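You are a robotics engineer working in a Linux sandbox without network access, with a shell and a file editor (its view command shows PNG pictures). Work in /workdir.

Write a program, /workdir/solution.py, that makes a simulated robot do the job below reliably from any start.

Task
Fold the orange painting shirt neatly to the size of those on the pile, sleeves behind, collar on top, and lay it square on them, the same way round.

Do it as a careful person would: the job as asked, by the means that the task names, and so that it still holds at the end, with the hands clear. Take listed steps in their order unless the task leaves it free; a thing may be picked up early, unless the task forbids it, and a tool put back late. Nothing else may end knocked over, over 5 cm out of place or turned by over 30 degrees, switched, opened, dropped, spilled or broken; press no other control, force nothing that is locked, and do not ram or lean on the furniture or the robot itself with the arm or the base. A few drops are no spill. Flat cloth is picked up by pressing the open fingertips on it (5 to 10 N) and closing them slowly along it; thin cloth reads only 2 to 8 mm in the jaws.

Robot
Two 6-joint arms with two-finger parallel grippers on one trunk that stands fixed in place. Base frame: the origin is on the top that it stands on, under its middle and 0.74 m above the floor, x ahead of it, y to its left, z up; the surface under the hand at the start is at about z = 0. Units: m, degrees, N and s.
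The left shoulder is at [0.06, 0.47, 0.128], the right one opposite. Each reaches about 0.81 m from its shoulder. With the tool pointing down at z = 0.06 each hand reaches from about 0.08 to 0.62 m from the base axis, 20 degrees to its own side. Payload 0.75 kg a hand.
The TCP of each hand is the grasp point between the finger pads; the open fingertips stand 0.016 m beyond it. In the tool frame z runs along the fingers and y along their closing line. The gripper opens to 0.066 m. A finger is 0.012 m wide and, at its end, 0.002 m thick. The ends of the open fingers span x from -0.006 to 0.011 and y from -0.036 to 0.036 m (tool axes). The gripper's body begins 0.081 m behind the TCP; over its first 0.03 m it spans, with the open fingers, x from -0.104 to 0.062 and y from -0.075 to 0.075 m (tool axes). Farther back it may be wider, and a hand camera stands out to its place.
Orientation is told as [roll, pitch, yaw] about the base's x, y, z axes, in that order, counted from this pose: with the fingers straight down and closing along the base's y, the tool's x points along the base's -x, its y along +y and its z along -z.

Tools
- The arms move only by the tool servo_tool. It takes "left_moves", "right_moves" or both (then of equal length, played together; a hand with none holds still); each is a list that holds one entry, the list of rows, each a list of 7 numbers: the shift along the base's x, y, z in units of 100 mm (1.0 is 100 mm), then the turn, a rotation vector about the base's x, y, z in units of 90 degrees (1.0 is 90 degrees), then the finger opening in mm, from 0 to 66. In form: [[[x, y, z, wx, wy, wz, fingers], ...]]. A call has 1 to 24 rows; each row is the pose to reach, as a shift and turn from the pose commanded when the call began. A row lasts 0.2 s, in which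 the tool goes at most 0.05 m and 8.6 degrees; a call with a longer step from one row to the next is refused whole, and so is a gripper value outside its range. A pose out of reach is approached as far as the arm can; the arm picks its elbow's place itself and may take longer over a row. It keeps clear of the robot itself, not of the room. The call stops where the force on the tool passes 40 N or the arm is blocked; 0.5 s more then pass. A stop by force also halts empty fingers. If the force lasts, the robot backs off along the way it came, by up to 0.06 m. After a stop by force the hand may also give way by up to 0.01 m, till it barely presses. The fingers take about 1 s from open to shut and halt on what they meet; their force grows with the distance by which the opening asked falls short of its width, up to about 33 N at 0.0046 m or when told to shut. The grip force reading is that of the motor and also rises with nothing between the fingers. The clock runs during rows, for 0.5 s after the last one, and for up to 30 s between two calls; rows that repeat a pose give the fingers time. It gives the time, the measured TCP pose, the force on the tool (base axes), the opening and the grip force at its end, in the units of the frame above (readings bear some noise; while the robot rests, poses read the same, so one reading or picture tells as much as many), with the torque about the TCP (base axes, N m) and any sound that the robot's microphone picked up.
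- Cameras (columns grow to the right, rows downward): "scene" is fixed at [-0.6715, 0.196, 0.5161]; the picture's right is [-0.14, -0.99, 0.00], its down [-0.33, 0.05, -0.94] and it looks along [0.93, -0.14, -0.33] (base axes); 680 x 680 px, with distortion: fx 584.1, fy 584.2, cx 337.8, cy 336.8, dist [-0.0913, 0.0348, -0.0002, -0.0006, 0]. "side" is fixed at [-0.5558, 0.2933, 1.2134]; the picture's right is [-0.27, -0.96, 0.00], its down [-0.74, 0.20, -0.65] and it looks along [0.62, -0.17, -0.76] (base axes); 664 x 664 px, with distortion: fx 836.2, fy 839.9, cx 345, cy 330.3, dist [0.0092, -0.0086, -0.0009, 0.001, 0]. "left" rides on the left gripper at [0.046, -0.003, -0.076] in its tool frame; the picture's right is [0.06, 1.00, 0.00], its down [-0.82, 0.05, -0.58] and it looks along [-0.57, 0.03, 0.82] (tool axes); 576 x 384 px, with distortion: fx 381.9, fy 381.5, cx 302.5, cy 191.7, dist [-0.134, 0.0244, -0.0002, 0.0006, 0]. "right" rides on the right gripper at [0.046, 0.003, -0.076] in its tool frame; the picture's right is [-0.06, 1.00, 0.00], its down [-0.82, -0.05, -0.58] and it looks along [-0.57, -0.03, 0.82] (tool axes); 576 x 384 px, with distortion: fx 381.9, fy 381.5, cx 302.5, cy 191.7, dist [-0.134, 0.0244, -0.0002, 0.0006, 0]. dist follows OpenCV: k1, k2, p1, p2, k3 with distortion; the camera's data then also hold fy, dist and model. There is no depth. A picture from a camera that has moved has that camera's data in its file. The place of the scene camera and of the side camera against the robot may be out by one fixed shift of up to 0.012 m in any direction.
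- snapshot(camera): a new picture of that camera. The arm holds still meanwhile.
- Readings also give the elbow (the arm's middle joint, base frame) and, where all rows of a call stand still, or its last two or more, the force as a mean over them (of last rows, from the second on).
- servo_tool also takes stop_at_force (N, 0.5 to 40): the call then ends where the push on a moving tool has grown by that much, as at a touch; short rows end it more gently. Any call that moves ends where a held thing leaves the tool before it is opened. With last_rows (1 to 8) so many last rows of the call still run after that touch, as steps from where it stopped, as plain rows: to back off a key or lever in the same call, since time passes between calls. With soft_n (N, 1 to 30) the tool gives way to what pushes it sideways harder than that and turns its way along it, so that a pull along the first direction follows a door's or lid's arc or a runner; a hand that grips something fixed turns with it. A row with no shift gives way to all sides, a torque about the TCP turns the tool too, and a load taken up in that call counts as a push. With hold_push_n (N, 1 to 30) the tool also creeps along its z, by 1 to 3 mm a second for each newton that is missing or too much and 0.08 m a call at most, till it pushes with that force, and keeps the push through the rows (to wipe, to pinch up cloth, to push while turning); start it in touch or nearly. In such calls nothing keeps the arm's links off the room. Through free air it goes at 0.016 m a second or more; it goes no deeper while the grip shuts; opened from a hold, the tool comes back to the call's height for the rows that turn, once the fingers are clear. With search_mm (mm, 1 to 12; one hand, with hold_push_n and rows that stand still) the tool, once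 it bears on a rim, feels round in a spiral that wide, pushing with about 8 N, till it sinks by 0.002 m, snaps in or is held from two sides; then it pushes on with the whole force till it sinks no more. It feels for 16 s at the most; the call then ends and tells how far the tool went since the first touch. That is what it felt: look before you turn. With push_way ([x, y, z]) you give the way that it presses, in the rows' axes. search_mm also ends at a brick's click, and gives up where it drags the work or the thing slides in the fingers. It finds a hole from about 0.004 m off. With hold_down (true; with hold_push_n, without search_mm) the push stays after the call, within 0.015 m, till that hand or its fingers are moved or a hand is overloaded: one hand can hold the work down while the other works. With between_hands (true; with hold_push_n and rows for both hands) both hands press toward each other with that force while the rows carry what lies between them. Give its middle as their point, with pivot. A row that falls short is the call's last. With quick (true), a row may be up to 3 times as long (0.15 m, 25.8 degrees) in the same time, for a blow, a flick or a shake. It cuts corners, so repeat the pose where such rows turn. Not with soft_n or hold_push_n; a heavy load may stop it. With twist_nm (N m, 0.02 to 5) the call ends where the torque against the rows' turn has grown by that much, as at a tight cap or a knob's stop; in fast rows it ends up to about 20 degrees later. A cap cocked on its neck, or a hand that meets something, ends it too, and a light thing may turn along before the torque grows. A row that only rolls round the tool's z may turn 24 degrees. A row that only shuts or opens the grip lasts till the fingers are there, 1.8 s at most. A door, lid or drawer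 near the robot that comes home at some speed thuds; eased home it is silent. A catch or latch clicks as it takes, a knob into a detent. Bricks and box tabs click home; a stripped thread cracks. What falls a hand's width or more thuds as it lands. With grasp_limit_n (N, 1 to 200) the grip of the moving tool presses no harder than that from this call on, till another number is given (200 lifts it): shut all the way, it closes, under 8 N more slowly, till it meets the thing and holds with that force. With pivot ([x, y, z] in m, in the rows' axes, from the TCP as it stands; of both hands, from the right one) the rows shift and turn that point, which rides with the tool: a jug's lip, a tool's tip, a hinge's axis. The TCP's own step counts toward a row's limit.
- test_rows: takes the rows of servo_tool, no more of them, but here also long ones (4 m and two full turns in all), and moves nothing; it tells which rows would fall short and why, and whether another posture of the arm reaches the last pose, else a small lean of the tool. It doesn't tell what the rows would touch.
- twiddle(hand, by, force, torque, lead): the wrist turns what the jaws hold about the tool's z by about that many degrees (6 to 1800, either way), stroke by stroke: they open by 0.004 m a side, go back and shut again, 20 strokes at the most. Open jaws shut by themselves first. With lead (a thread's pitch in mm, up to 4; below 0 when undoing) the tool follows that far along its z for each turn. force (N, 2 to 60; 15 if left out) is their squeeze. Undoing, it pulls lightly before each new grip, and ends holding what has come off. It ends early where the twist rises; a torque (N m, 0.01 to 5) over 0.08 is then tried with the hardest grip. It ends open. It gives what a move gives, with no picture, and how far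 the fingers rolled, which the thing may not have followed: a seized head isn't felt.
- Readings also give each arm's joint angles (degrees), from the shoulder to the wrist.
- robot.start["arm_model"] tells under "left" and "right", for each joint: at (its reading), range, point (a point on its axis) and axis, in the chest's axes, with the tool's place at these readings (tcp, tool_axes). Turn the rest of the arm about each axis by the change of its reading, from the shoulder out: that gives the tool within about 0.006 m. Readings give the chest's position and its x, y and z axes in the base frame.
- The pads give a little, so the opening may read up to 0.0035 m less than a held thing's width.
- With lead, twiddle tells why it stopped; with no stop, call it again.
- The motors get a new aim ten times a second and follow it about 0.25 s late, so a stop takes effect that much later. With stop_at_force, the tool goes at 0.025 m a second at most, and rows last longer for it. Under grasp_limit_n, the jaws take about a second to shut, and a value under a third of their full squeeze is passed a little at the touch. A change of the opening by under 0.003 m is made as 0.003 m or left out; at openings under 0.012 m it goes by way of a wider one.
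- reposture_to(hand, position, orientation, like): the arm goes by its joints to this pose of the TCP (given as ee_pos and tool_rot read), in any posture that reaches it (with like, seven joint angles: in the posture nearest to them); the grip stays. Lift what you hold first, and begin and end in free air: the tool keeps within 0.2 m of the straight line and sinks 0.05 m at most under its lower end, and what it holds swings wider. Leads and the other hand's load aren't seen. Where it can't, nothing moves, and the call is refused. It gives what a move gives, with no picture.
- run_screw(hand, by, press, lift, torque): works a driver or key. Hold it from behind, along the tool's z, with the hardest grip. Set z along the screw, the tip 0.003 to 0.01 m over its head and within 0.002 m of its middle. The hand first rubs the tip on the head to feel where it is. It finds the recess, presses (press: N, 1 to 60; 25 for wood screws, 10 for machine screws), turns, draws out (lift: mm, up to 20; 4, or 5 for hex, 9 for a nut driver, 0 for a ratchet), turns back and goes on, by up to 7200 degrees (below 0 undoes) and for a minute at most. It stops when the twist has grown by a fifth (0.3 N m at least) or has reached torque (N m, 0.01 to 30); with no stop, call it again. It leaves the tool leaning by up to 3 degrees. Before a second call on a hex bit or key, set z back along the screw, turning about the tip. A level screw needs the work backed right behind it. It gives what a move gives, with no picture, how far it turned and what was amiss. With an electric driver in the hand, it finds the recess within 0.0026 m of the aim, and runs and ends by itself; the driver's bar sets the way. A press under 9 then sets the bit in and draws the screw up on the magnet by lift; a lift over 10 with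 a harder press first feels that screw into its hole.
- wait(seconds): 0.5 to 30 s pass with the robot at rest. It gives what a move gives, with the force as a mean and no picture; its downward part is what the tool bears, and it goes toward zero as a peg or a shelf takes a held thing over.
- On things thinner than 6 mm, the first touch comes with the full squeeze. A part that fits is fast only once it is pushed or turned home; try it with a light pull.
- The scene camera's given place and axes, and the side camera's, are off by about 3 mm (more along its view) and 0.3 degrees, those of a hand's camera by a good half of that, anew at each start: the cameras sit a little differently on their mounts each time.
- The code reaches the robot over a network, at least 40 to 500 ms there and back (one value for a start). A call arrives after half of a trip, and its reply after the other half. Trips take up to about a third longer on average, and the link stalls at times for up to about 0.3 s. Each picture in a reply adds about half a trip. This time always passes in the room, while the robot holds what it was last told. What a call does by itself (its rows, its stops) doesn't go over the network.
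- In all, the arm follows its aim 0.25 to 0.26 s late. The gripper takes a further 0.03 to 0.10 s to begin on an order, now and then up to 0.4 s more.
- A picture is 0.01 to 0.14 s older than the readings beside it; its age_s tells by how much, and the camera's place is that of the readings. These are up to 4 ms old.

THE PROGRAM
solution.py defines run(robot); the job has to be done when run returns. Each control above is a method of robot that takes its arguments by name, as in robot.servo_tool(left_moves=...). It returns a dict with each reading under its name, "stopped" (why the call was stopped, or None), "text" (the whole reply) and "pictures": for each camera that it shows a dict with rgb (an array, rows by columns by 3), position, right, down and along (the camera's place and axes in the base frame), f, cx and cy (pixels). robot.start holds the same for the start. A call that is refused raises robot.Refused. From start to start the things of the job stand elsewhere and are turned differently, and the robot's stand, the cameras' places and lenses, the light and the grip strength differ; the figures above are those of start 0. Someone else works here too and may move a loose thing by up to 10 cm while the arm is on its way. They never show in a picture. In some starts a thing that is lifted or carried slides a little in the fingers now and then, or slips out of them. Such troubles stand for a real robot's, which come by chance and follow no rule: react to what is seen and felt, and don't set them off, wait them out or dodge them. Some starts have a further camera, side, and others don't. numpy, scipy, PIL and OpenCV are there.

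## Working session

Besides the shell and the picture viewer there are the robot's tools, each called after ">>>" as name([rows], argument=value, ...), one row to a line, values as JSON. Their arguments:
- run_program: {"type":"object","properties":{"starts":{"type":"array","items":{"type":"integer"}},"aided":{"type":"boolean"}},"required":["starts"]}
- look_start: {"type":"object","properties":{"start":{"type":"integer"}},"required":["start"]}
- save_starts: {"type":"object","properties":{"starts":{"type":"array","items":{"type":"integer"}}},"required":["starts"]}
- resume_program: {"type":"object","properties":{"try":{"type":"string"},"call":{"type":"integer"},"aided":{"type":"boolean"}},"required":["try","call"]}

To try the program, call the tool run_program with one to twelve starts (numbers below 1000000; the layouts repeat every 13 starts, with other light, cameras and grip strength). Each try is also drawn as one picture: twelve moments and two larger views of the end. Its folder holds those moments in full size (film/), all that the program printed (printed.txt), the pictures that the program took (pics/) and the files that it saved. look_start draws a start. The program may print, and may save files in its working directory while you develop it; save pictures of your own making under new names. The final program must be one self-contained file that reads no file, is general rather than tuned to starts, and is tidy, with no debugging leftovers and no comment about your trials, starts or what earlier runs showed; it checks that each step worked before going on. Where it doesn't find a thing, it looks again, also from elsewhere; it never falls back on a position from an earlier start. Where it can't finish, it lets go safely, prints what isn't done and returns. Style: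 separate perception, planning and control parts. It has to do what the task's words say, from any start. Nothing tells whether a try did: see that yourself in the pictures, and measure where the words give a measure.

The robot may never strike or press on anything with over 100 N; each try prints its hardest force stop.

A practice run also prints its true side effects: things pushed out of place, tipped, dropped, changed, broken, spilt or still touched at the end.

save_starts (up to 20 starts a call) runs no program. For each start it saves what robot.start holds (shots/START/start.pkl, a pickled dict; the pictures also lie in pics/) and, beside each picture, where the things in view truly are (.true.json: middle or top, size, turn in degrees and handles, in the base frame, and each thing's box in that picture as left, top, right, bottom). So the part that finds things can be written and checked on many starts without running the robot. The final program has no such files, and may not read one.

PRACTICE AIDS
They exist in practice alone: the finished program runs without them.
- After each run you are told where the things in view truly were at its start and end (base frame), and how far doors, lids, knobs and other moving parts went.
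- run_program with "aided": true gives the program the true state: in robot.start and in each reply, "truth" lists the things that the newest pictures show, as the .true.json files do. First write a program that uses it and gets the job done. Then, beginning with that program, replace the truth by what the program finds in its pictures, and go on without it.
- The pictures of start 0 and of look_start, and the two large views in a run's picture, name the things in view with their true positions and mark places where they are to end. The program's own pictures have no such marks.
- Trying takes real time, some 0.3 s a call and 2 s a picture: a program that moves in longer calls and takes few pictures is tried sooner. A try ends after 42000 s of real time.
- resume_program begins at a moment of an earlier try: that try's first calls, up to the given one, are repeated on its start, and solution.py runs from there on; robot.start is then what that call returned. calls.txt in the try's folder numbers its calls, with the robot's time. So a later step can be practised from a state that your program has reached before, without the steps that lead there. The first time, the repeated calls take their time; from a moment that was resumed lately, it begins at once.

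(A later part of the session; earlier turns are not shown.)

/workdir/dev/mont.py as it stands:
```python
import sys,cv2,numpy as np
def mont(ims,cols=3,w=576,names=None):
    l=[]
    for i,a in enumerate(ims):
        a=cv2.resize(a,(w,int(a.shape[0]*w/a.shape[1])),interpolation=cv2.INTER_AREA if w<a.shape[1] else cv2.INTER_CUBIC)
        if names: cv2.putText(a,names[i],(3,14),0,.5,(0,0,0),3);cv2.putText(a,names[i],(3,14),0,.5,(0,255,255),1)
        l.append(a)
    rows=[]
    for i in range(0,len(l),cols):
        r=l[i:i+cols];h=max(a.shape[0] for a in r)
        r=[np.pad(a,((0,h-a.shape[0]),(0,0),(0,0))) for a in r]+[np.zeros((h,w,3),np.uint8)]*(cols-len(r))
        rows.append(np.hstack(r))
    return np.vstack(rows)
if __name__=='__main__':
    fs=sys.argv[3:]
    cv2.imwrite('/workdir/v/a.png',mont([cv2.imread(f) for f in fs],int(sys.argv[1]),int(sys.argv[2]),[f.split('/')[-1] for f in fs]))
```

```bash
cd /workdir; cat src/14_shirt.py
```

```text
# ======================================================================================
# Perception: the shirt
# ======================================================================================

# The flat pattern: along from the middle of the hem toward the collar, and across.
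HEM_CORNER, ARMPIT, CUFF_LOW, CUFF_TOP, SHOULDER_SEAM, COLLAR_TIP, NAPE = np.array(
    [[0, 0.155], [0.256, 0.157], [0.244, 0.197], [0.33, 0.251], [0.395, 0.136], [0.44, 0.052], [0.427, 0]])
HALF_PATTERN = np.array([HEM_CORNER, ARMPIT, CUFF_LOW, CUFF_TOP, SHOULDER_SEAM, [0.428, 0.064], COLLAR_TIP,
                         [0.429, 0.035]])
PATTERN = np.vstack([HALF_PATTERN, NAPE, HALF_PATTERN[::-1] * [1, -1]])
PATTERN_RIM = around(PATTERN, 0.02)
PATTERN_DEPTH = depth_inside(polygon_mask(PATTERN)) - CELL / 2
# The rounded edge of a fold lies this far inside the line about which the cloth is mirrored.
FOLD_LOSS = 0.006
# Freshly folded, the shirt is about this high, and its flower lies at this place of the pattern.
PACKET_HEIGHT, FLOWER = 0.036, np.array([0.27, 0])
# Its upper and lower halves are together this long; the rest goes into its round crease.
BOTH_HALVES = 0.403
# The hands that carry the collar over the strip see its hem from this far back.
HEM_VIEW = 0.115


class Sight:
    """The shirt's silhouette on a level plane, each cell from the camera that sees it best."""

    def __init__(self, bench, height):
        self.bench, self.height = bench, height
        self.views = []
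        self.rgb = np.zeros(MAP_SHAPE + (3,), np.uint8)
        self.quality = np.zeros(MAP_SHAPE)
        self.ground = (bench.on_table(MAP_XY) > 0.004) & (bench.clearance(MAP_XY) > 0.004)
        self.cloth = self.depth = self.outline = self.petals = self.unknown = self.leeway = self.rim = None

    def add(self, view):
        points = at_height(MAP_XY, self.height)
        rgb = view.sample(points)
        robot = morph(~(is_orange(rgb) | is_blue(rgb)) & (rgb.max(-1) < 88), cv2.MORPH_OPEN, 3)
        clear = (view.sample(points, clear_of_fingers(view)) == 255) & ~morph(robot, cv2.MORPH_DILATE, 3)
        quality = (clear & ~self.bench.pile.shadow(view, self.height)) * unit(view.position - points)[..., 2]
        better = (quality > np.maximum(self.quality, 0.5)) & self.ground
        self.rgb[better], self.quality[better] = rgb[better], quality[better]
        self.views.append(view)
        self.trace_cloth()

    def trace_cloth(self):
        blue = is_blue(self.rgb)
        parts = blobs(morph(morph(is_orange(self.rgb) | blue, cv2.MORPH_CLOSE, 2), cv2.MORPH_OPEN, 1), 150)
        parts = [part for part in parts if blue[part].mean() < 0.5]
        if parts:
            self.cloth = ndimage.binary_fill_holes(parts[0])
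            self.depth, self.outline = depth_inside(self.cloth), outline(self.cloth)
            self.petals = morph(blue, cv2.MORPH_OPEN, 2) & polygon_mask(hull(self.outline))
            self.unknown = ((self.quality == 0) | (depth_inside(self.petals) > -0.042)) & ~self.cloth
            may_hide = self.depth > np.where(self.bench.on_table(MAP_XY) > 0.004, -0.025, -0.1)
            self.leeway = depth_inside(self.cloth | (self.unknown & may_hide))
            rim = self.outline[::3]
            known = read_map(depth_inside(self.unknown), rim) < -0.006
            self.rim = rim[known] if known.sum() > 10 else rim

    def gaps(self):
        """The cells that have still to be looked at."""
        wanted = (self.quality < 0.8) & self.ground & (self.bench.clearance(MAP_XY) > 0.02)
        if self.cloth is not None:
            wanted &= (self.depth > -0.012) & ((self.depth < 0.02) | (self.quality == 0))
        return morph(wanted, cv2.MORPH_OPEN, 2)

    def share(self):
        """The silhouette's area against that of the flat shirt."""
        return 0.0 if self.cloth is None else self.cloth.sum() / (PATTERN_DEPTH > -CELL / 2).sum()

    def shows_print(self):
        return self.petals.sum() > 120

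    def corners(self):
        """The points of the outline that stick out: their indices, and how sharp they are (0.5 if square)."""
        window = disc(14).astype(np.float32)
        filled = cv2.filter2D(self.cloth.astype(np.float32), -1, window / window.sum())
        sharpness = ndimage.gaussian_filter1d(1 - 2 * read_map(filled, self.outline), 1.5, mode="wrap")
        peaks = (sharpness == ndimage.maximum_filter1d(sharpness, 21, mode="wrap")) & (sharpness > 0.08)
        peaks[np.argmax(sharpness)] = True
        return np.nonzero(peaks)[0], sharpness[peaks]

    def ranked_corners(self, merit):
        """The corners, those first that are sharp, clear of the pile and of high merit (a function of their places)."""
        indices, sharpness = self.corners()
        corners = self.outline[indices]
        return corners[np.argsort(2 * (self.bench.pile.distance(corners) < 0.035) - merit(corners) - 0.06 * sharpness)]

    def stitches(self):
        """For each point of the outline, how clearly (0 to 1) the dark line of a hem runs along it."""
        rim = ndimage.gaussian_filter1d(self.outline, 2, axis=0, mode="wrap")
        inward = across(unit(ndimage.gaussian_filter1d(self.outline, 3, axis=0, order=1, mode="wrap")))
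        points = rim[:, None] + np.linspace(0.006, 0.022, 17)[:, None] * inward[:, None]
        shade = ndimage.gaussian_filter1d(read_map(np.log(self.rgb[..., 0] + 5.0), points), 3, axis=0, mode="wrap")
        groove = np.minimum(shade[:, :-8], shade[:, 8:]) - shade[:, 4:-4]
        return np.clip((groove.max(1) - 0.02) / 0.05, 0, 1)

    def grip_at(self, corner):
        """Where to pinch a corner: a frame just inside it that heads out of the cloth."""
        middle = MAP_XY[self.cloth & (norm(MAP_XY - corner) < 0.03)].mean(0)
        free = MAP_XY[self.depth > 0.004]
        free = free[(self.bench.on_table(free) > 0.026) & (norm(free) > MAST_BERTH + 0.005)]
        return Frame(free[np.argmin(norm(free - middle))], bearing(corner - middle))

    def bite(self, point, outward, depth):
        """The place on a line through the point that lies so deep inside the cloth's edge; farther in where the
        fingers would have no room at the edge."""
        line = point + np.arange(0.025, -0.1, -0.001)[:, None] * outward
        fit = (read_map(self.depth, line + depth * outward) > 0) & (self.bench.on_table(line) > 0.014 + depth)
        fit &= norm(line + 0.01 * outward) > MAST_BERTH - 0.017 + depth
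        return line[np.argmax(fit)] if fit.any() else point

    def corner_near(self, expected, outward):
        """The point of the silhouette that stands for a corner expected there."""
        return self.outline[np.argmax((self.outline - expected) @ outward - 0.5 * norm(self.outline - expected))]


class Lie:
    """How the shirt lies: the pattern's frame, its stretch and shear, and the lines (frames that head out of
    the cloth) about which parts of it are folded over."""

    def __init__(self, frame, folds=(), strain=(0, 0, 0)):
        self.frame, self.folds, self.strain = frame, list(folds), np.asarray(strain, float)
        self.warp = np.array([[1 + strain[0], 0], [strain[2], 1 + strain[1]]])

    def place(self, pattern_points):
        """Where points of the pattern would lie without the folds."""
        return self.frame.to_table(np.asarray(pattern_points) @ self.warp)

    def in_pattern(self, xy):
        return self.frame.to_local(xy) @ np.linalg.inv(self.warp)

    def flat_depth(self, xy):
        return read_map(PATTERN_DEPTH, self.in_pattern(xy))

    def depth(self, xy):
        """How far points lie inside the silhouette that the shirt has if it lies so."""
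        depth = np.max([self.flat_depth(xy)] + [self.flat_depth(fold.mirror(xy)) for fold in self.folds], 0)
        for fold in self.folds:
            depth = np.minimum(depth, -fold.beyond(xy) - FOLD_LOSS)
        return depth

    def lack(self, sight, pattern_points=PATTERN_RIM):
        """How far points of the pattern fall outside the cloth that is seen."""
        xy = self.place(pattern_points)
        for fold in self.folds:
            beyond = fold.beyond(xy)
            xy = xy - (beyond + np.maximum(np.abs(beyond), FOLD_LOSS))[..., None] * fold.ahead
        return np.maximum(-read_map(sight.leeway, xy), 0)

    def misfit(self, sight, stride=1):
        """The mean distance between the two silhouettes."""
        return sum(np.minimum(np.abs(misses), 0.03).mean(-1)
                   for misses in (self.depth(sight.rim[::2 * stride]), self.lack(sight, PATTERN_RIM[::stride])))

    def refined(self, sight):
        """The lie near this one that fits the silhouette best."""
        def varied(change):
            folds = [Frame(fold.to_table([shift, 0]), fold.angle + 4 * swing)
                     for fold, (shift, swing) in zip(self.folds, change[6:].reshape(-1, 2))]
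            return Lie(Frame(self.frame.origin + change[:2], self.frame.angle + 4 * change[2]), folds, 4 * change[3:6])

        def residuals(change):
            lie = varied(change)
            misses = np.r_[lie.depth(sight.rim), lie.lack(sight)]
            return np.r_[misses / np.hypot(1, misses / 0.005) ** 0.7, [0.8, 0.8, 0.3] * lie.strain, 0.2 * change]

        start = np.r_[0, 0, 0, self.strain / 4, np.zeros(2 * len(self.folds))]
        return varied(least_squares(residuals, start, x_scale=0.01, max_nfev=30).x)


class Flank:
    """A guess at one side of the shirt: two corners of the outline as its hem corner and the top of its cuff.

    sign tells on which side of the pattern it lies; the doubt is small if the cloth between and beside the corners
    is shaped and stitched as a side seam and a sleeve are.
    """

    def __init__(self, sight, stitches, hem, cuff, sign, hem_sharpness):
        def stray(anchor, pattern_anchor, *stations):
            line = np.concatenate([np.linspace(a, b, 8) for a, b in zip(stations, stations[1:])])
            points = Frame(anchor, angle + swings[:, None]).to_table((line - pattern_anchor) * [1, sign])
            return np.minimum(np.abs(read_map(sight.depth, points)), 0.03).mean(1)

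        def stitched(index, first, last):
            return stitches.take(index + sign * np.arange(first, last), mode="wrap").mean()

        self.hem, self.cuff, self.sign = sight.outline[hem], sight.outline[cuff], sign
        chord, swings = (CUFF_TOP - HEM_CORNER) * [1, sign], np.radians(np.arange(-30, 31, 3))
        angle = bearing(self.cuff - self.hem) - bearing(chord)
        seam = stray(self.hem, HEM_CORNER, HEM_CORNER, ARMPIT - [0.04, 0]) + 0.01 * np.abs(swings)
        sleeve = (stray(self.cuff, CUFF_TOP, CUFF_TOP, CUFF_LOW, ARMPIT, ARMPIT - [0.04, 0])
                  + stray(self.cuff, CUFF_TOP, CUFF_TOP, SHOULDER_SEAM) + 0.02 * np.abs(swings))
        self.body = Frame(self.hem, angle + swings[np.argmin(seam)])
        self.sleeve = Frame(self.cuff, angle + swings[np.argmin(sleeve)])
        self.doubt = (seam.min() + sleeve.min() + 0.15 * abs(norm(self.cuff - self.hem) - 0.335)
                      + 0.01 * (1 - stitched(cuff, 3, 33)) + 0.006 * stitched(cuff, -50, -5)
                      + 0.009 * stitched(hem, -90, -5) + 0.02 * max(0.4 - hem_sharpness, 0))


def find_flanks(sight):
    """All guesses at a side of the shirt, the likeliest first."""
    stitches, corners = sight.stitches(), list(zip(*sight.corners()))
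    return sorted((Flank(sight, stitches, hem, cuff, sign, sharpness)
                   for (hem, sharpness), (cuff, _), sign in itertools.product(corners, corners, (1, -1))
                   if 0.24 < norm(sight.outline[hem] - sight.outline[cuff]) < 0.39), key=lambda flank: flank.doubt)


def fit_flat(sight):
    """The flat lie that explains the silhouette best."""
    angles = np.radians(np.arange(0, 360, 5))
    origins = Frame(MAP_XY[sight.cloth].mean(0), angles).to_table([-0.22, 0])
    misfits = Lie(Frame(origins[:, None], angles[:, None])).misfit(sight)
    return min((Lie(Frame(origins[i], angles[i])).refined(sight) for i in np.argsort(misfits)[:4]),
               key=lambda lie: lie.misfit(sight))


def is_flat(sight, lie, ease=0.0):
    """Whether the shirt's body lies as the pattern does, whatever the sleeves do; ease (m) widens the limits."""
    lanes, lack = np.abs(PATTERN_RIM[:, 1]), lie.lack(sight)
    body, excess = lack[lanes < ARMPIT[1] + 0.003], np.maximum(-lie.depth(sight.rim), 0)
    return (body.mean() + excess.mean() < 0.004 + ease / 2 and max(body.max(), excess.max()) < 0.03 + 2 * ease
            and lack[lanes < (0.075 if lie.folds else 0.11)].max() < 0.015 + ease
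            and np.abs(lie.strain).max() < 0.07 and lie.strain[:2].sum() > -0.065 - 5 * ease)


class Oblong:
    """The box round a silhouette with two straight sides. Its frame lies at its rear end and heads along its middle
    to the tips of the collar; the bulge tells how far anything sticks out at its sides or rear."""

    def __init__(self, sight, angle):
        self.sight, self.frame = sight, Frame(MAP_XY[sight.cloth].mean(0), angle)
        for _ in range(3):
            along = self.frame.beyond(sight.outline)
            stations = np.linspace(along.min() + 0.02, along.max() - 0.055, 61)
            apart = sight.bench.pile.distance(self.places(stations[:, None], np.linspace(-0.1, 0.1, 7))).min(1)
            stations = stations[apart >= min(0.025, np.percentile(apart, 75))]
            right, left = self.limits(stations, 1)
            self.width = np.median(left - right)
            plain = np.argsort(np.abs(left - right - self.width))[:3 * len(stations) // 4]
            slope, offset = np.polyfit(stations[plain], (left + right)[plain] / 2, 1)
            self.frame = Frame(self.frame.to_table([0, offset]), self.frame.angle + np.arctan(slope))
        lanes = np.linspace(0.02, 0.08, 31) * [[1], [-1]]
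        rear = np.percentile(self.limits(lanes[:, -10:])[0], 30)
        self.frame = Frame(self.frame.to_table([rear, 0]), self.frame.angle)
        front = self.limits(lanes)[1]
        self.tips = np.column_stack([front.max(1), lanes[[0, 1], front.argmax(1)]])
        self.length, self.collar_lane = self.tips.mean(0)
        local = self.frame.to_local(sight.outline)
        self.bulge = max(np.abs(local[:, 1]).max() - self.width / 2, -local[:, 0].min())

    def limits(self, offsets, axis=0):
        """Where the cloth begins and ends on lines that run along an axis of the frame, at these offsets from it."""
        steps = np.arange(-0.3, 0.5, 0.001)
        local = np.stack(np.broadcast_arrays(steps, np.asarray(offsets)[..., None]), -1)
        inside = read_map(self.sight.depth, self.frame.to_table(np.roll(local, axis, -1))) > 0
        return steps[inside.argmax(-1)], steps[::-1][inside[..., ::-1].argmax(-1)]

    def lanes(self, station, inset):
        """Two offsets from the middle that lie so far inside the cloth's sides at a station."""
        return np.array(self.limits(station, 1)) + [inset, -inset]

    def places(self, stations, lanes):
        return self.frame.to_table(np.stack(np.broadcast_arrays(stations, lanes), -1))

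    def corners(self):
        return box([0, -self.width / 2], [self.length, self.width / 2])


def find_hem(views, pile, expected):
    """The frame of a strip that lies about as expected, from pictures of its hem end; None if that is not clear."""
    xy = expected.to_table(lattice([-0.08, -0.17], [HEM_VIEW - 0.045, 0.17], CELL))
    cloth = np.any([is_orange(view.sample(at_height(xy, 0.008))) for view in views], 0) & (pile.distance(xy) > 0.01)
    cloth = morph(cloth, cv2.MORPH_OPEN, 2)
    lanes = np.nonzero(cloth[:-10].any(0))[0]
    if len(lanes) < 40:
        return None
    ends = expected.to_local(xy[cloth.argmax(0)[lanes], lanes])
    ends = ends[np.abs(ends[:, 0] - np.median(ends[:, 0])) < 0.025][6:-6]
    if len(ends) < 25:
        return None
    hem = Frame(expected.to_table(ends.mean(0)), expected.angle - np.arctan(np.polyfit(*ends.T[::-1], 1)[0]))
    local = hem.to_local(xy[cloth])
    right, left = np.percentile(local[local[:, 0] < 0.03, 1], [1, 99])
    if abs(left - right - pile.width + 0.02) > 0.04 or abs(hem.angle - expected.angle) > 0.45:
        return None
    middle = hem.to_table([-CELL / 2, (left + right) / 2])
    swing = -expected.to_local(middle)[1] / pile.length
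    return Frame(middle, (hem.angle + expected.angle + swing) / 2)


def neck_seam(view, chest, height):
    """How clearly the dark seam shows that runs round the front of the collar."""
    rays = np.arange(0.035, 0.095, 0.001)[:, None] * heading(np.radians(np.arange(100, 261)))[:, None]
    shade = np.log(view.sample(at_height(chest.to_table([0.165, 0] + rays), height))[..., 0] + 5.0)
    shade = cv2.GaussianBlur(shade, (0, 0), 0.6, sigmaY=1.5)
    grooves = np.clip(np.minimum(shade[:, :-6], shade[:, 6:]) - shade[:, 3:-3], -0.03, 0.1)
    best = grooves[0]
    for row in grooves[1:]:
        best = row + ndimage.grey_dilation(best, structure=[-0.04, 0, -0.04])
    return best.max() / len(grooves)


class Packet(Oblong):
    """The folded shirt, made from a strip that had its collar in a certain lane.

    The skew tells how far its upper half lies to the left of the lower one, the stray how far its collar ends from
    where the chest says it should. Where the gap to the pile is too small to see the collar's tips, the chest stands
    in for them. Its handles are the places of its sides, right and left, at which a pinch takes the hem along.
    """

    def __init__(self, sight, chest, view, strip_lane):
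        super().__init__(sight, chest.angle)
        self.chest, self.strip_lane, self.seam = chest, strip_lane, neck_seam(view, chest, PACKET_HEIGHT / 2)
        neckline = chest.to_table(np.vstack([COLLAR_TIP * [[1, 1], [1, -1]], NAPE]) - FLOWER)
        self.gap = sight.bench.pile.distance(neckline).min()
        expected = self.frame.to_local(neckline[:2])
        if self.gap < 0.02:
            self.tips, self.length = expected, expected[:, 0].mean()
        self.collar_lane = (self.tips[:, 1].mean() + expected[:, 1].mean()) / 2
        strays = np.abs(self.tips - expected)[:, 0]
        self.stray = max(strays.mean(), strays.max() - 0.008, -read_map(sight.leeway, neckline[2]))
        self.skew = 2 * (self.collar_lane + strip_lane)
        station = min(BOTH_HALVES - self.length - 0.02, self.length - 0.065)
        self.handles = np.array([[station, lane] for lane in self.limits(station, 1)])

    def is_sound(self, pile, ease):
        """Whether it is neat, apart from how its halves lie on each other."""
        return (-0.021 - ease < self.width - pile.width < 0.021 + ease + abs(self.skew) / 4
                and self.bulge < 0.012 + ease and self.stray < 0.018 + ease
                and abs(self.frame.to_local(self.chest.origin)[1]) < 0.014 + 2 * ease)

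    def is_square(self, pile, ease):
        return (-0.015 - ease < self.length - pile.length < 0.016 + ease and abs(self.skew) < 0.026 + 2 * ease
                and abs(self.collar_lane) < 0.016 + ease)

    def follow(self, chest):
        """Take the packet to lie where its chest is seen now."""
        self.frame = Frame(chest.to_table(self.chest.to_local(self.frame.origin)),
                           self.frame.angle + chest.angle - self.chest.angle)
        self.chest = chest


def overhang(view, pile):
    """How far cloth reaches beyond the pile's edges."""
    cloth = morph(is_orange(view.sample(at_height(MAP_XY, pile.height + PACKET_HEIGHT / 2))), cv2.MORPH_OPEN, 1)
    return pile.distance(outline(blobs(cloth, 1)[0])).max()
```

```bash
cd /workdir; for s in 80 83 90; do echo == $s; grep -E "AIR|TOP|STACKED|SEAM|PILE|rouble|carrying|VAR" runs/023_start$s/log.txt | cut -c1-260 | head -40; done
```

```text
== 80
VAR nose 0
SEAM 0.066
MOVE carrying 2.78 28 from [[0.179, 0.022, 0.004], [0.287, 0.001, 0.004]] to [[0.154, 0.203, 0.057], [0.176, 0.311, 0.057]]
AIR [[-152, 81, 190], [-173, -22, 204]] neck [[-99, 6, 173]] C [[-229, -52, 95], [-99, -37, 198], [-92, 85, 204], [-197, 128, 86]] own [[-136, 43, 163], [-170, -8, 182], [-164, 76, 188], [-168, 50, 150]]
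AIR [[-137, 57, 149], [-141, -54, 157]] neck [[-73, -8, 127]] C [[-192, -85, 46], [-87, -77, 168], [-80, 73, 158], [-189, 98, 47]] own [[-117, 22, 123], [-140, -38, 135], [-149, 50, 149], [-150, 21, 111]]
AIR [[-53, 56, 101], [-56, -54, 103]] neck [[12, -8, 74]] C [[-146, -87, 26], [-3, -77, 116], [4, 70, 111], [-156, 94, 25]] own [[-32, 22, 70], [-56, -38, 82], [-65, 48, 97], [-66, 22, 58]]
AIR [[-8, 56, 54], [-12, -56, 59]] neck [[56, -9, 33]] C [[-138, -86, 26], [41, -79, 77], [48, 68, 66], [-147, 94, 30]] own [[10, 21, 23], [-10, -39, 38], [-21, 48, 50], [-27, 21, 15]]
SEAM 0.069
TOP overhang 0.008 shift [0.0005 0.0045] turn 4.2 gaps 0.015
STACKED 20 {'name': 'orange painting shirt', 'centre': [0.218, 0.242, 0.058], 'corners': [[0.315, 0.313, 0.066], [0.133, 0.355, 0.052], [0.093, 0.192, 0.051], [0.287, 0.134, 0.066]], 'top_z': 0.093, 'own_corners': [[0.15, 0.239, 0.048], [0.177, 0.297, 0.051], 
LETGO <run_path>.Trouble: again
SEAM 0.07
MOVE carrying 2.75 28 from [[0.177, 0.025, 0.004], [0.275, 0.004, 0.004]] to [[0.157, 0.208, 0.056], [0.177, 0.307, 0.056]]
AIR [[-148, 77, 184], [-165, -20, 197]] neck [[-105, 4, 155]] C [[-234, -34, 98], [-119, -48, 210], [-83, 81, 205], [-199, 137, 94]] own [[-135, 47, 160], [-153, -8, 172], [-169, 81, 187], [-188, 77, 164]]
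AIR [[-134, 51, 145], [-132, -50, 151]] neck [[-80, -10, 108]] C [[-196, -71, 50], [-79, -66, 163], [-71, 69, 160], [-192, 104, 54]] own [[-115, 24, 119], [-122, -34, 126], [-156, 51, 148], [-173, 44, 123]]
AIR [[-53, 50, 96], [-52, -49, 100]] neck [[2, -11, 59]] C [[-158, -71, 30], [-1, -68, 114], [9, 65, 117], [-148, 104, 26]] own [[-35, 22, 69], [-41, -35, 76], [-76, 48, 99], [-94, 42, 76]]
AIR [[-8, 50, 54], [-9, -50, 55]] neck [[49, -11, 20]] C [[-147, -71, 19], [40, -71, 77], [52, 64, 75], [-139, 105, 21]] own [[7, 23, 24], [4, -35, 35], [-31, 48, 55], [-54, 43, 36]]
SEAM 0.072
TOP overhang 0.018 shift [-0.0012  0.0021] turn -5.0 gaps 0.015
LETGO <run_path>.Trouble: the shirt does not lie square on the pile
SEAM 0.068
== 83
VAR nose 0.45
SEAM 0.051
MOVE carrying 4.88 30 from [[0.163, -0.005, 0.004], [0.273, -0.025, 0.004]] to [[0.152, 0.186, 0.055], [0.087, 0.278, 0.055]]
AIR [[-132, 77, 202], [-153, -32, 193]] neck [[-72, -4, 186]] C [[-200, 136, 107], [-216, -47, 79], [-113, -76, 228], [-72, 75, 186]] own [[-110, 36, 192], [-108, -10, 182], [-134, -23, 190], [-151, 52, 117]]
AIR [[-132, 57, 152], [-134, -57, 147]] neck [[-64, -22, 149]] C [[-191, 101, 60], [-180, -79, 27], [-96, -99, 185], [-70, 61, 137]] own [[-105, 17, 149], [-91, -28, 150], [-114, -46, 150], [-136, 28, 70]]
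AIR [[-54, 56, 89], [-54, -57, 96]] neck [[6, -25, 99]] C [[-157, 92, 15], [-149, -91, 24], [-31, -105, 125], [7, 63, 85]] own [[-23, 18, 87], [-19, -31, 100], [-33, -54, 99], [-79, 19, 21]]
AIR [[-9, 56, 56], [-11, -57, 51]] neck [[44, -26, 57]] C [[-144, 87, 21], [-122, -97, 21], [5, -108, 74], [41, 73, 51]] own [[20, 20, 46], [20, -34, 54], [8, -57, 53], [-68, 16, 18]]
SEAM 0.049
TOP overhang 0.033 shift [ 0.0202 -0.0149] turn -8.2 gaps 0.036
LETGO <run_path>.Trouble: the shirt does not lie square on the pile
SEAM 0.059
SEAM 0.058
MOVE carrying 4.07 30 from [[0.176, 0.002, 0.004], [0.284, -0.017, 0.004]] to [[0.121, 0.187, 0.054], [0.08, 0.289, 0.054]]
AIR [[-129, 76, 183], [-148, -30, 176]] neck [[-77, 7, 133]] C [[-198, 126, 109], [-218, -57, 96], [-100, -79, 162], [-84, 95, 147]] own [[-90, 35, 177], [-108, -27, 166], [-126, -22, 156], [-139, 3, 117]]
AIR [[-121, 54, 141], [-122, -55, 134]] neck [[-64, -8, 83]] C [[-193, 97, 61], [-191, -93, 56], [-68, -97, 114], [-83, 79, 98]] own [[-76, 19, 127], [-84, -45, 119], [-105, -42, 112], [-124, -19, 75]]
AIR [[-49, 56, 88], [-48, -55, 85]] neck [[3, 3, 29]] C [[-158, 84, 11], [-137, -104, 33], [8, -87, 58], [-10, 89, 57]] own [[-5, 23, 73], [-16, -41, 62], [-37, -41, 59], [-63, -22, 28]]
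AIR [[-11, 54, 52], [-10, -56, 45]] neck [[21, 8, 7]] C [[-142, 83, 26], [-116, -105, 36], [49, -75, 22], [31, 90, 33]] own [[29, 21, 37], [12, -34, 25], [-9, -41, 19], [-46, -24, 10]]
SEAM 0.025
LETGO <run_path>.Trouble: its chest and collar do not show on the pile
SEAM 0.047
MOVE carrying 2.47 29 from [[0.135, 0.015, 0.004], [0.263, 0.005, 0.004]] to [[0.108, 0.169, 0.056], [0.061, 0.288, 0.056]]
MOVE carrying 3.23 29 from [[0.134, 0.008, 0.004], [0.252, 0.0, 0.004]] to [[0.115, 0.178, 0.054], [0.072, 0.287, 0.054]]
AIR [[-130, 79, 181], [-151, -35, 178]] neck [[-73, 22, 142]] C [[-215, 107, 79], [-213, -84, 117], [-75, -43, 184], [-90, 108, 179]] own [[-94, 49, 165], [-119, -34, 159], [-164, -40, 205], [-160, -17, 141]]
AIR [[-124, 59, 137], [-127, -60, 135]] neck [[-62, 10, 92]] C [[-211, 76, 40], [-183, -114, 72], [-50, -54, 136], [-87, 92, 131]] own [[-85, 28, 117], [-96, -53, 113], [-137, -65, 160], [-140, -40, 97]]
AIR [[-48, 60, 85], [-50, -59, 84]] neck [[8, 15, 42]] C [[-174, 65, 15], [-113, -121, 40], [24, -49, 69], [-15, 94, 92]] own [[-10, 29, 72], [-25, -52, 57], [-53, -65, 112], [-72, -41, 52]]
AIR [[-10, 59, 47], [-10, -59, 43]] neck [[26, 18, 7]] C [[-156, 65, 22], [-94, -121, 31], [60, -36, 25], [23, 91, 63]] own [[25, 26, 40], [7, -46, 17], [-5, -63, 73], [-38, -46, 19]]
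SEAM 0.041
TOP overhang 0.027 shift [-0.0028 -0.0107] turn 8.2 gaps 0.031
LETGO <run_path>.Trouble: the shirt does not lie square on the pile
== 90
VAR nose 0
SEAM 0.066
MOVE carrying 3.44 31 from [[0.216, 0.048, 0.004], [0.304, 0.005, 0.004]] to [[0.093, 0.159, 0.054], [0.045, 0.244, 0.054]]
AIR [[-143, 69, 188], [-164, -27, 193]] neck [[-91, 20, 148]] C [[-194, 137, 106], [-235, -50, 97], [-97, -52, 208], [-82, 74, 184]] own [[-131, 37, 163], [-148, -1, 166], [-158, 60, 188], [-141, 61, 188]]
AIR [[-131, 47, 149], [-131, -51, 147]] neck [[-71, 12, 103]] C [[-182, 112, 69], [-197, -79, 48], [-61, -59, 162], [-67, 61, 148]] own [[-115, 18, 122], [-121, -21, 121], [-144, 37, 149], [-128, 40, 147]]
AIR [[-51, 48, 94], [-53, -50, 93]] neck [[16, 14, 57]] C [[-144, 110, 30], [-155, -83, 27], [19, -60, 102], [14, 69, 90]] own [[-32, 16, 63], [-44, -23, 66], [-62, 39, 87], [-46, 43, 90]]
AIR [[-8, 47, 51], [-11, -51, 50]] neck [[58, 11, 15]] C [[-141, 110, 21], [-143, -83, 12], [60, -67, 53], [56, 72, 53]] own [[11, 17, 22], [-4, -23, 23], [-18, 40, 39], [-2, 44, 45]]
SEAM 0.069
TOP overhang 0.032 shift [0.0048 0.0338] turn 0.9 gaps 0.041
LETGO <run_path>.Trouble: the shirt does not lie square on the pile
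LETGO <run_path>.Trouble: the cloth slipped out of the fingers
LETGO <run_path>.Trouble: a side did not stay folded in
```

```bash
cd /workdir; ls runs/023_start90 | head -150 | tr '\n' ' '; echo; cat dev/pick.py; cat dev/hooks.py | head -150
```

```text
calls.txt d film film.png log.txt m044_draw74.jpg m055_draw58.jpg m068_draw47.jpg m079_stre52.jpg m091_spre34.jpg m105_spre48.jpg m119_spre34.jpg m133_flat.jpg m133_spre9.jpg m147_flat.jpg m157_side.jpg m167_side.jpg m179_towed.jpg m187_hem.jpg m194_packet232s-18.jpg m203_air.jpg m206_air.jpg m209_air.jpg m212_air.jpg m215_piled.jpg m217_obBAD.jpg m219_obBAD.jpg m235_draw48.jpg m245_draw50.jpg m258_stre55.jpg m269_spre38.jpg m283_spre28.jpg m297_flat.jpg m297_spre12.jpg m311_flat.jpg m311_spre16.jpg m325_spre32.jpg m339_draw23.jpg m350_stre52.jpg m361_spre46.jpg m378_draw62.jpg m389_draw66.jpg m402_stre56.jpg m413_draw50.jpg m426_stre49.jpg m437_spre43.jpg m451_spre34.jpg m463_spre32.jpg m477_flat.jpg m477_spre15.jpg m491_flat.jpg m501_sideBAD.jpg m507_draw49.jpg m520_stre43.jpg m531_spre32.jpg m545_spre28.jpg m559_flat.jpg m569_side.jpg pics printed.txt solution.py 
import sys,glob,cv2,re,numpy as np
sys.path.insert(0,'/workdir/dev')
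from mont import mont
run=int(sys.argv[1]); cols=int(sys.argv[2]); w=int(sys.argv[3]); pat=sys.argv[4]
fs=[f for k in sys.argv[5:] or ['*'] for f in sorted(glob.glob(f'/workdir/runs/{run:03d}_start{k}/m*.jpg')) if re.search(pat,f.split('/')[-1])]
cv2.imwrite('/workdir/v/a.png',mont([cv2.imread(f) for f in fs],cols,w,[f.split('start')[1].replace('/m',':')[:-4] for f in fs])); print(len(fs))

# ---------------- dev hooks
import pickle, time, os, re, traceback
np.set_printoptions(precision=4, suppress=True, linewidth=220)
class Dev:
    calls=0; truth=None; state={}; f=None; t0=time.time()
def log(*a):
    if Dev.f is None: Dev.f=open('log.txt','a')
    print(*a,file=Dev.f,flush=True)
def shirt_truth():
    return next((t for t in Dev.truth or [] if 'painting' in t['name']),None)
def start_no(): return int(re.search(r'start(\d+)',os.getcwd()).group(1))
class Proxy:
    def __init__(s,r): s.r=r; s.start=r.start; s.Refused=r.Refused; Dev.truth=r.start.get('truth')
    def __getattr__(s,n):
        def f(**k):
            o=getattr(s.r,n)(**k); Dev.calls+=1
            if o.get('truth') and any('painting' in t['name'] for t in o['truth']): Dev.truth=o['truth']
            return o
        return f
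def save_state(arms):
    d={k:v for k,v in arms.__dict__.items() if k not in('robot','room')}; d['room']={**arms.room.__dict__,'pile':None}
    pickle.dump((d,Dev.state),open(f'd/st{Dev.calls:03d}.pkl','wb'))
def load_arms(robot,path):
    d,Dev.state=pickle.load(open(path,'rb')); a=Arms.__new__(Arms); a.__dict__.update(d); a.room=Room(); a.room.__dict__.update(d['room']); a.robot=robot
    casts=d.get('balance',{}); a.balance={h:WhiteBalance() for h in HANDS}
    for h,c in casts.items(): a.balance[h].casts=c
    Dev.calls=int(re.search(r'st(\d+)\.pkl',path).group(1)); return a
_send,_view=Arms.send,Arms.view
def send(self,tracks,openings,quick):
    try: _send(self,tracks,openings,quick)
    finally:
        o=self.reply
        x=[l for l in o['text'].split('\n') if not l.startswith(('left_','right_','clock','chest','left joints','right joints'))]
        for h in tracks:
            log(f"#{Dev.calls} t={o['clock']:.1f} r={time.time()-Dev.t0:.0f} {h[0]} n={len(tracks[h])}{'q' if quick else ''} tip",self.tip(h).round(3),'err',((self.tip(h,True)-self.tip(h))*1e3).round(1),'q',np.degrees(self.posture[h]).round().astype(int),'F',o[h+'_wrist_force'],'w',round(o[h+'_grip_width']*1e3,1),o[h+'_finger_force'],o['stopped'] or '',x or '')
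        save_state(self)
def view(self,camera):
    v=_view(self,camera); d=dict(v.__dict__); d['rgb']=cv2.imencode('.png',v.rgb)[1]; d['truth']=Dev.truth
    pickle.dump(d,open(f'd/v{Dev.calls:03d}_{camera}.pkl','wb')); t=shirt_truth(); v.no=Dev.calls
    log(f'#{Dev.calls} view {camera}',*([t['own_corners'],t['neck'],t['lies_open'],t['top_z'],'C',t['corners']] if t else []))
    if hasattr(self,'mount'): save_state(self)
    return v
Arms.send,Arms.view=send,view
def show(rgb,name,marks=(),polys=()):
    a=cv2.resize(rgb,None,fx=2,fy=2,interpolation=cv2.INTER_LINEAR)
    for p in polys: cv2.polylines(a,[np.int32(to_cells(p)[:,::-1]*2+1)],True,(0,255,0),1)
    for m in marks: cv2.circle(a,tuple(np.int32(to_cells(m)[::-1]*2+1).tolist()),4,(0,255,255),-1)
    cv2.imwrite(f'm{Dev.calls:03d}_{name}.jpg',a[::-1,::-1,::-1])
def lie_polys(lie):
    m=lie.depth(MAP_XY)>0
    P=lie.place(around(PATTERN,.004))
    for f in lie.folds: P=np.where(f.beyond(P)[:,None]>0,f.mirror(P),P)
    return [P]
def draw(rgb,marks=(),polys=(),cloth=None,half=.33,z=2):
    a=cv2.resize(rgb,None,fx=z,fy=z,interpolation=cv2.INTER_LINEAR)
    for p in polys: cv2.polylines(a,[np.int32(to_cells(p)[:,::-1]*z+z/2)],True,(0,255,0),1)
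    for m in marks: cv2.circle(a,tuple(np.int32(to_cells(m)[::-1]*z+z/2).tolist()),4,(0,255,255),-1)
    if cloth is not None:
        P=MAP_XY[cloth]; c=np.int32(to_cells((P.min(0)+P.max(0))/2)*z); n=int(half/CELL*z)
        a=np.pad(a,((n,n),(n,n),(0,0)))[c[0]:c[0]+2*n,c[1]:c[1]+2*n]
    return np.ascontiguousarray(a[::-1,::-1,::-1])
os.makedirs('d',exist_ok=True) if 'runs' in os.getcwd() else None

def VAR(name,options,salt=0):
    """balanced choice by start number"""
    import zlib
    k=STARTS.index(start_no()) if start_no() in STARTS else start_no()%12
    p=np.random.default_rng(zlib.crc32(name.encode())+salt).permutation(12); v=options[p[k]%len(options)]; log('VAR',name,v); return v
STARTS=[]; LIMIT=5400
class TimeUp(Exception): pass
def note(sight,name,lie=None,marks=(),polys=()):
    cv2.imwrite(f'm{Dev.calls:03d}_{name}.jpg',draw(sight.rgb,marks,(lie_polys(lie) if lie else [])+list(polys),sight.cloth))
    if lie: log('LIE',name,'misfit',round(lie.misfit(sight)*1e3,1),'lack',round(lie.lack(sight).max()*1e3),lie.frame.origin,round(np.degrees(lie.frame.angle)),'strain',lie.strain.round(3),'folds',len(lie.folds),'print',sight.petals.sum())
_look,_act,_settle,_lg=Job.survey,Job.act,Job.settle_in,Job.let_go
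def look(self,*a,**k):
    s=_look(self,*a,**k); Dev.state.update(bench=self.bench,expected=self.expected,moves=self.moves); save_state(self.arms)
    pickle.dump(([v.no for v in s.views],s.height,pack_bench(self.bench)),open(f'd/look{Dev.calls:03d}.pkl','wb')); return s
def pack_bench(b): p=b.pile; return {**b.__dict__,'pile':(p.frame.origin,p.frame.angle,p.height,p.tail,p.width)}
def unpack_bench(d):
    b=Bench.__new__(Bench); b.__dict__.update(d); p=d['pile']; b.pile=Pile(Frame(*p[:2]),*p[2:]); return b
def save_state(arms):
    d={k:v for k,v in arms.__dict__.items() if k not in('robot','room')}; d['room']={**arms.room.__dict__,'pile':None}
    st=dict(Dev.state); d['balance']={h:b.casts for h,b in arms.balance.items()}
    if 'bench' in st: st['bench']=pack_bench(st['bench'])
    pickle.dump((d,st),open(f'd/st{Dev.calls:03d}.pkl','wb'))
def pitches(m):
    out=f'cost {m.cost:.2f}'
    for i,(h,t) in enumerate(m.tracks.items()):
        A=tool_pose(h,t)[1]; out+=f' | {h[0]}'
        for r in (m.pinch,m.release-3,m.release):
            f=Frame([0,0],m.rows[r,i,3]); z=A[r,:,2]; l=f.to_local(z[:2]); s=np.sign(f.to_local(m.rows[r,1-i,:2]-m.rows[r,i,:2])[1])
            out+=f' (p{np.degrees(np.arcsin(l[0])):.0f} t{s*np.degrees(np.arctan2(l[1],-z[2])):.0f} w{np.degrees(wrap(bearing(A[r,:2,1])-np.pi/2-f.angle,np.pi)):.0f})'
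    return out
_mi=Move.__init__
def mi(self,*a,**k):
    self.name=[f.name for f in traceback.extract_stack() if f.name.startswith('plan_')][0][5:]; self.waypoints=a[2]
    try: _mi(self,*a,**k)
    except Trouble as e: log('noplan',self.name,e); raise
Move.__init__=mi
def co(self,move):
    if move is None: return _act(self,move)
    if time.time()-Dev.t0>LIMIT: raise TimeUp()
    log('MOVE',move.name,round(move.cost,2),len(move.rows),'from',move.waypoints[0][:,:3].round(3).tolist(),'to',move.waypoints[-1][:,:3].round(3).tolist())
    Dev.now=move
    if move.name=='carrying': log('PITCH',pitches(move))
    r=_act(self,move); log('held',r); Dev.now=None
    if r: Dev.last=move
    return r
Job.act=co
_fh=find_hem
def find_hem(views,pile,expected):
    r=_fh(views,pile,expected); t=shirt_truth()
    log('HEM',*((expected.to_local(r.origin).round(4),np.degrees(r.angle-expected.angle).round(1)) if r else [None]),'true',t and expected.to_local(np.array(t['own_corners'])[:2,:2]).ravel())
    if 'runs' in os.getcwd():
        xy=expected.to_table(lattice([-.12,-.2],[.2,.2],.001)); ims=[]
        for v in views:
            a=v.sample(at_height(xy,.008))[...,::-1].copy()
            for f,c in ((expected,(255,255,0)),(r,(0,255,0))):
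                if f: cv2.polylines(a,[np.int32((expected.to_local(f.to_table([[.1,-.085],[0,-.085],[0,.085],[.1,.085]]))+[.12,.2])[:,::-1]*1000)],False,c,1)
            ims.append(a[::-1,::-1])
        cv2.imwrite(f'm{Dev.calls:03d}_hem.jpg',np.vstack(ims))
        pickle.dump(([v.no for v in views],expected.origin,expected.angle,(pile.frame.origin,pile.frame.angle,pile.height,pile.tail,pile.width)),open(f'd/hem{Dev.calls:03d}.pkl','wb'))
    return r
def settle(self):
    _settle(self); b=self.bench; p=b.pile
    log('BENCH',b.back,b.front,b.walls,b.folder,p.corners().mean(0),np.degrees(p.frame.angle),p.height,p.tail,p.width,{h:np.degrees(e[:6]).round(1) for h,e in self.arms.errors.items()})
def lg(self): log('LETGO',traceback.format_exc().split('\n')[-2]); _lg(self)
Job.survey,Job.settle_in,Job.let_go=look,settle,lg
_pc=posture_costs
def posture_costs(hand,stroke,room,other):
    c,q=_pc(hand,stroke,room,other); bad=np.nonzero(~np.isfinite(c).any((1,2)))[0]
    if len(bad): log('blocked',hand,type(other).__name__,bad,stroke.points[bad[0]].round(3))
    return c,q

_ch=Unfolding.choose
def ch(self,sight,bite,lie,skip):
    F=find_flanks(sight); t=shirt_truth()
    def err(f):
        if not t: return -1
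        C=np.array(t['own_corners'])[:,:2]; return round(1e3*min(max(norm(f.hem-C[i]),norm(f.cuff-C[j])) for i,j in((0,3),(1,2))))
    log('STATE',self.stage,'misfit',round(lie.misfit(sight)*1e3,1),'lack',round(lie.lack(sight).max()*1e3),'share',round(sight.share(),2),'print',sight.petals.sum(),'flanks',[(round(f.doubt*1e3),err(f)) for f in F[:3]])
    marks=[];name='none'
    try:
        r=_ch(self,sight,bite,lie,skip)
        if r[1]: marks=r[1].waypoints[0][:,:2]; name=r[1].name[:4]
        return r
    finally:
        if 'runs' in os.getcwd(): note(sight,name+(f'{F[0].doubt*1e3:.0f}' if F else ''),None,marks,lie_polys(lie) if lie.misfit(sight)<.02 else [])
Unfolding.choose=ch
```

```bash
cd /workdir; ./dev/py dev/pick.py 23 6 320 'm(147|157|167|179|187|194|203|206|209|212|215|217)_' 90 2>&1 || (cd dev; ./py pick.py 23 6 320 'm(147|157|167|179|187|194|203|206|209|212|215|217)_' 90)
```

```text
12
```

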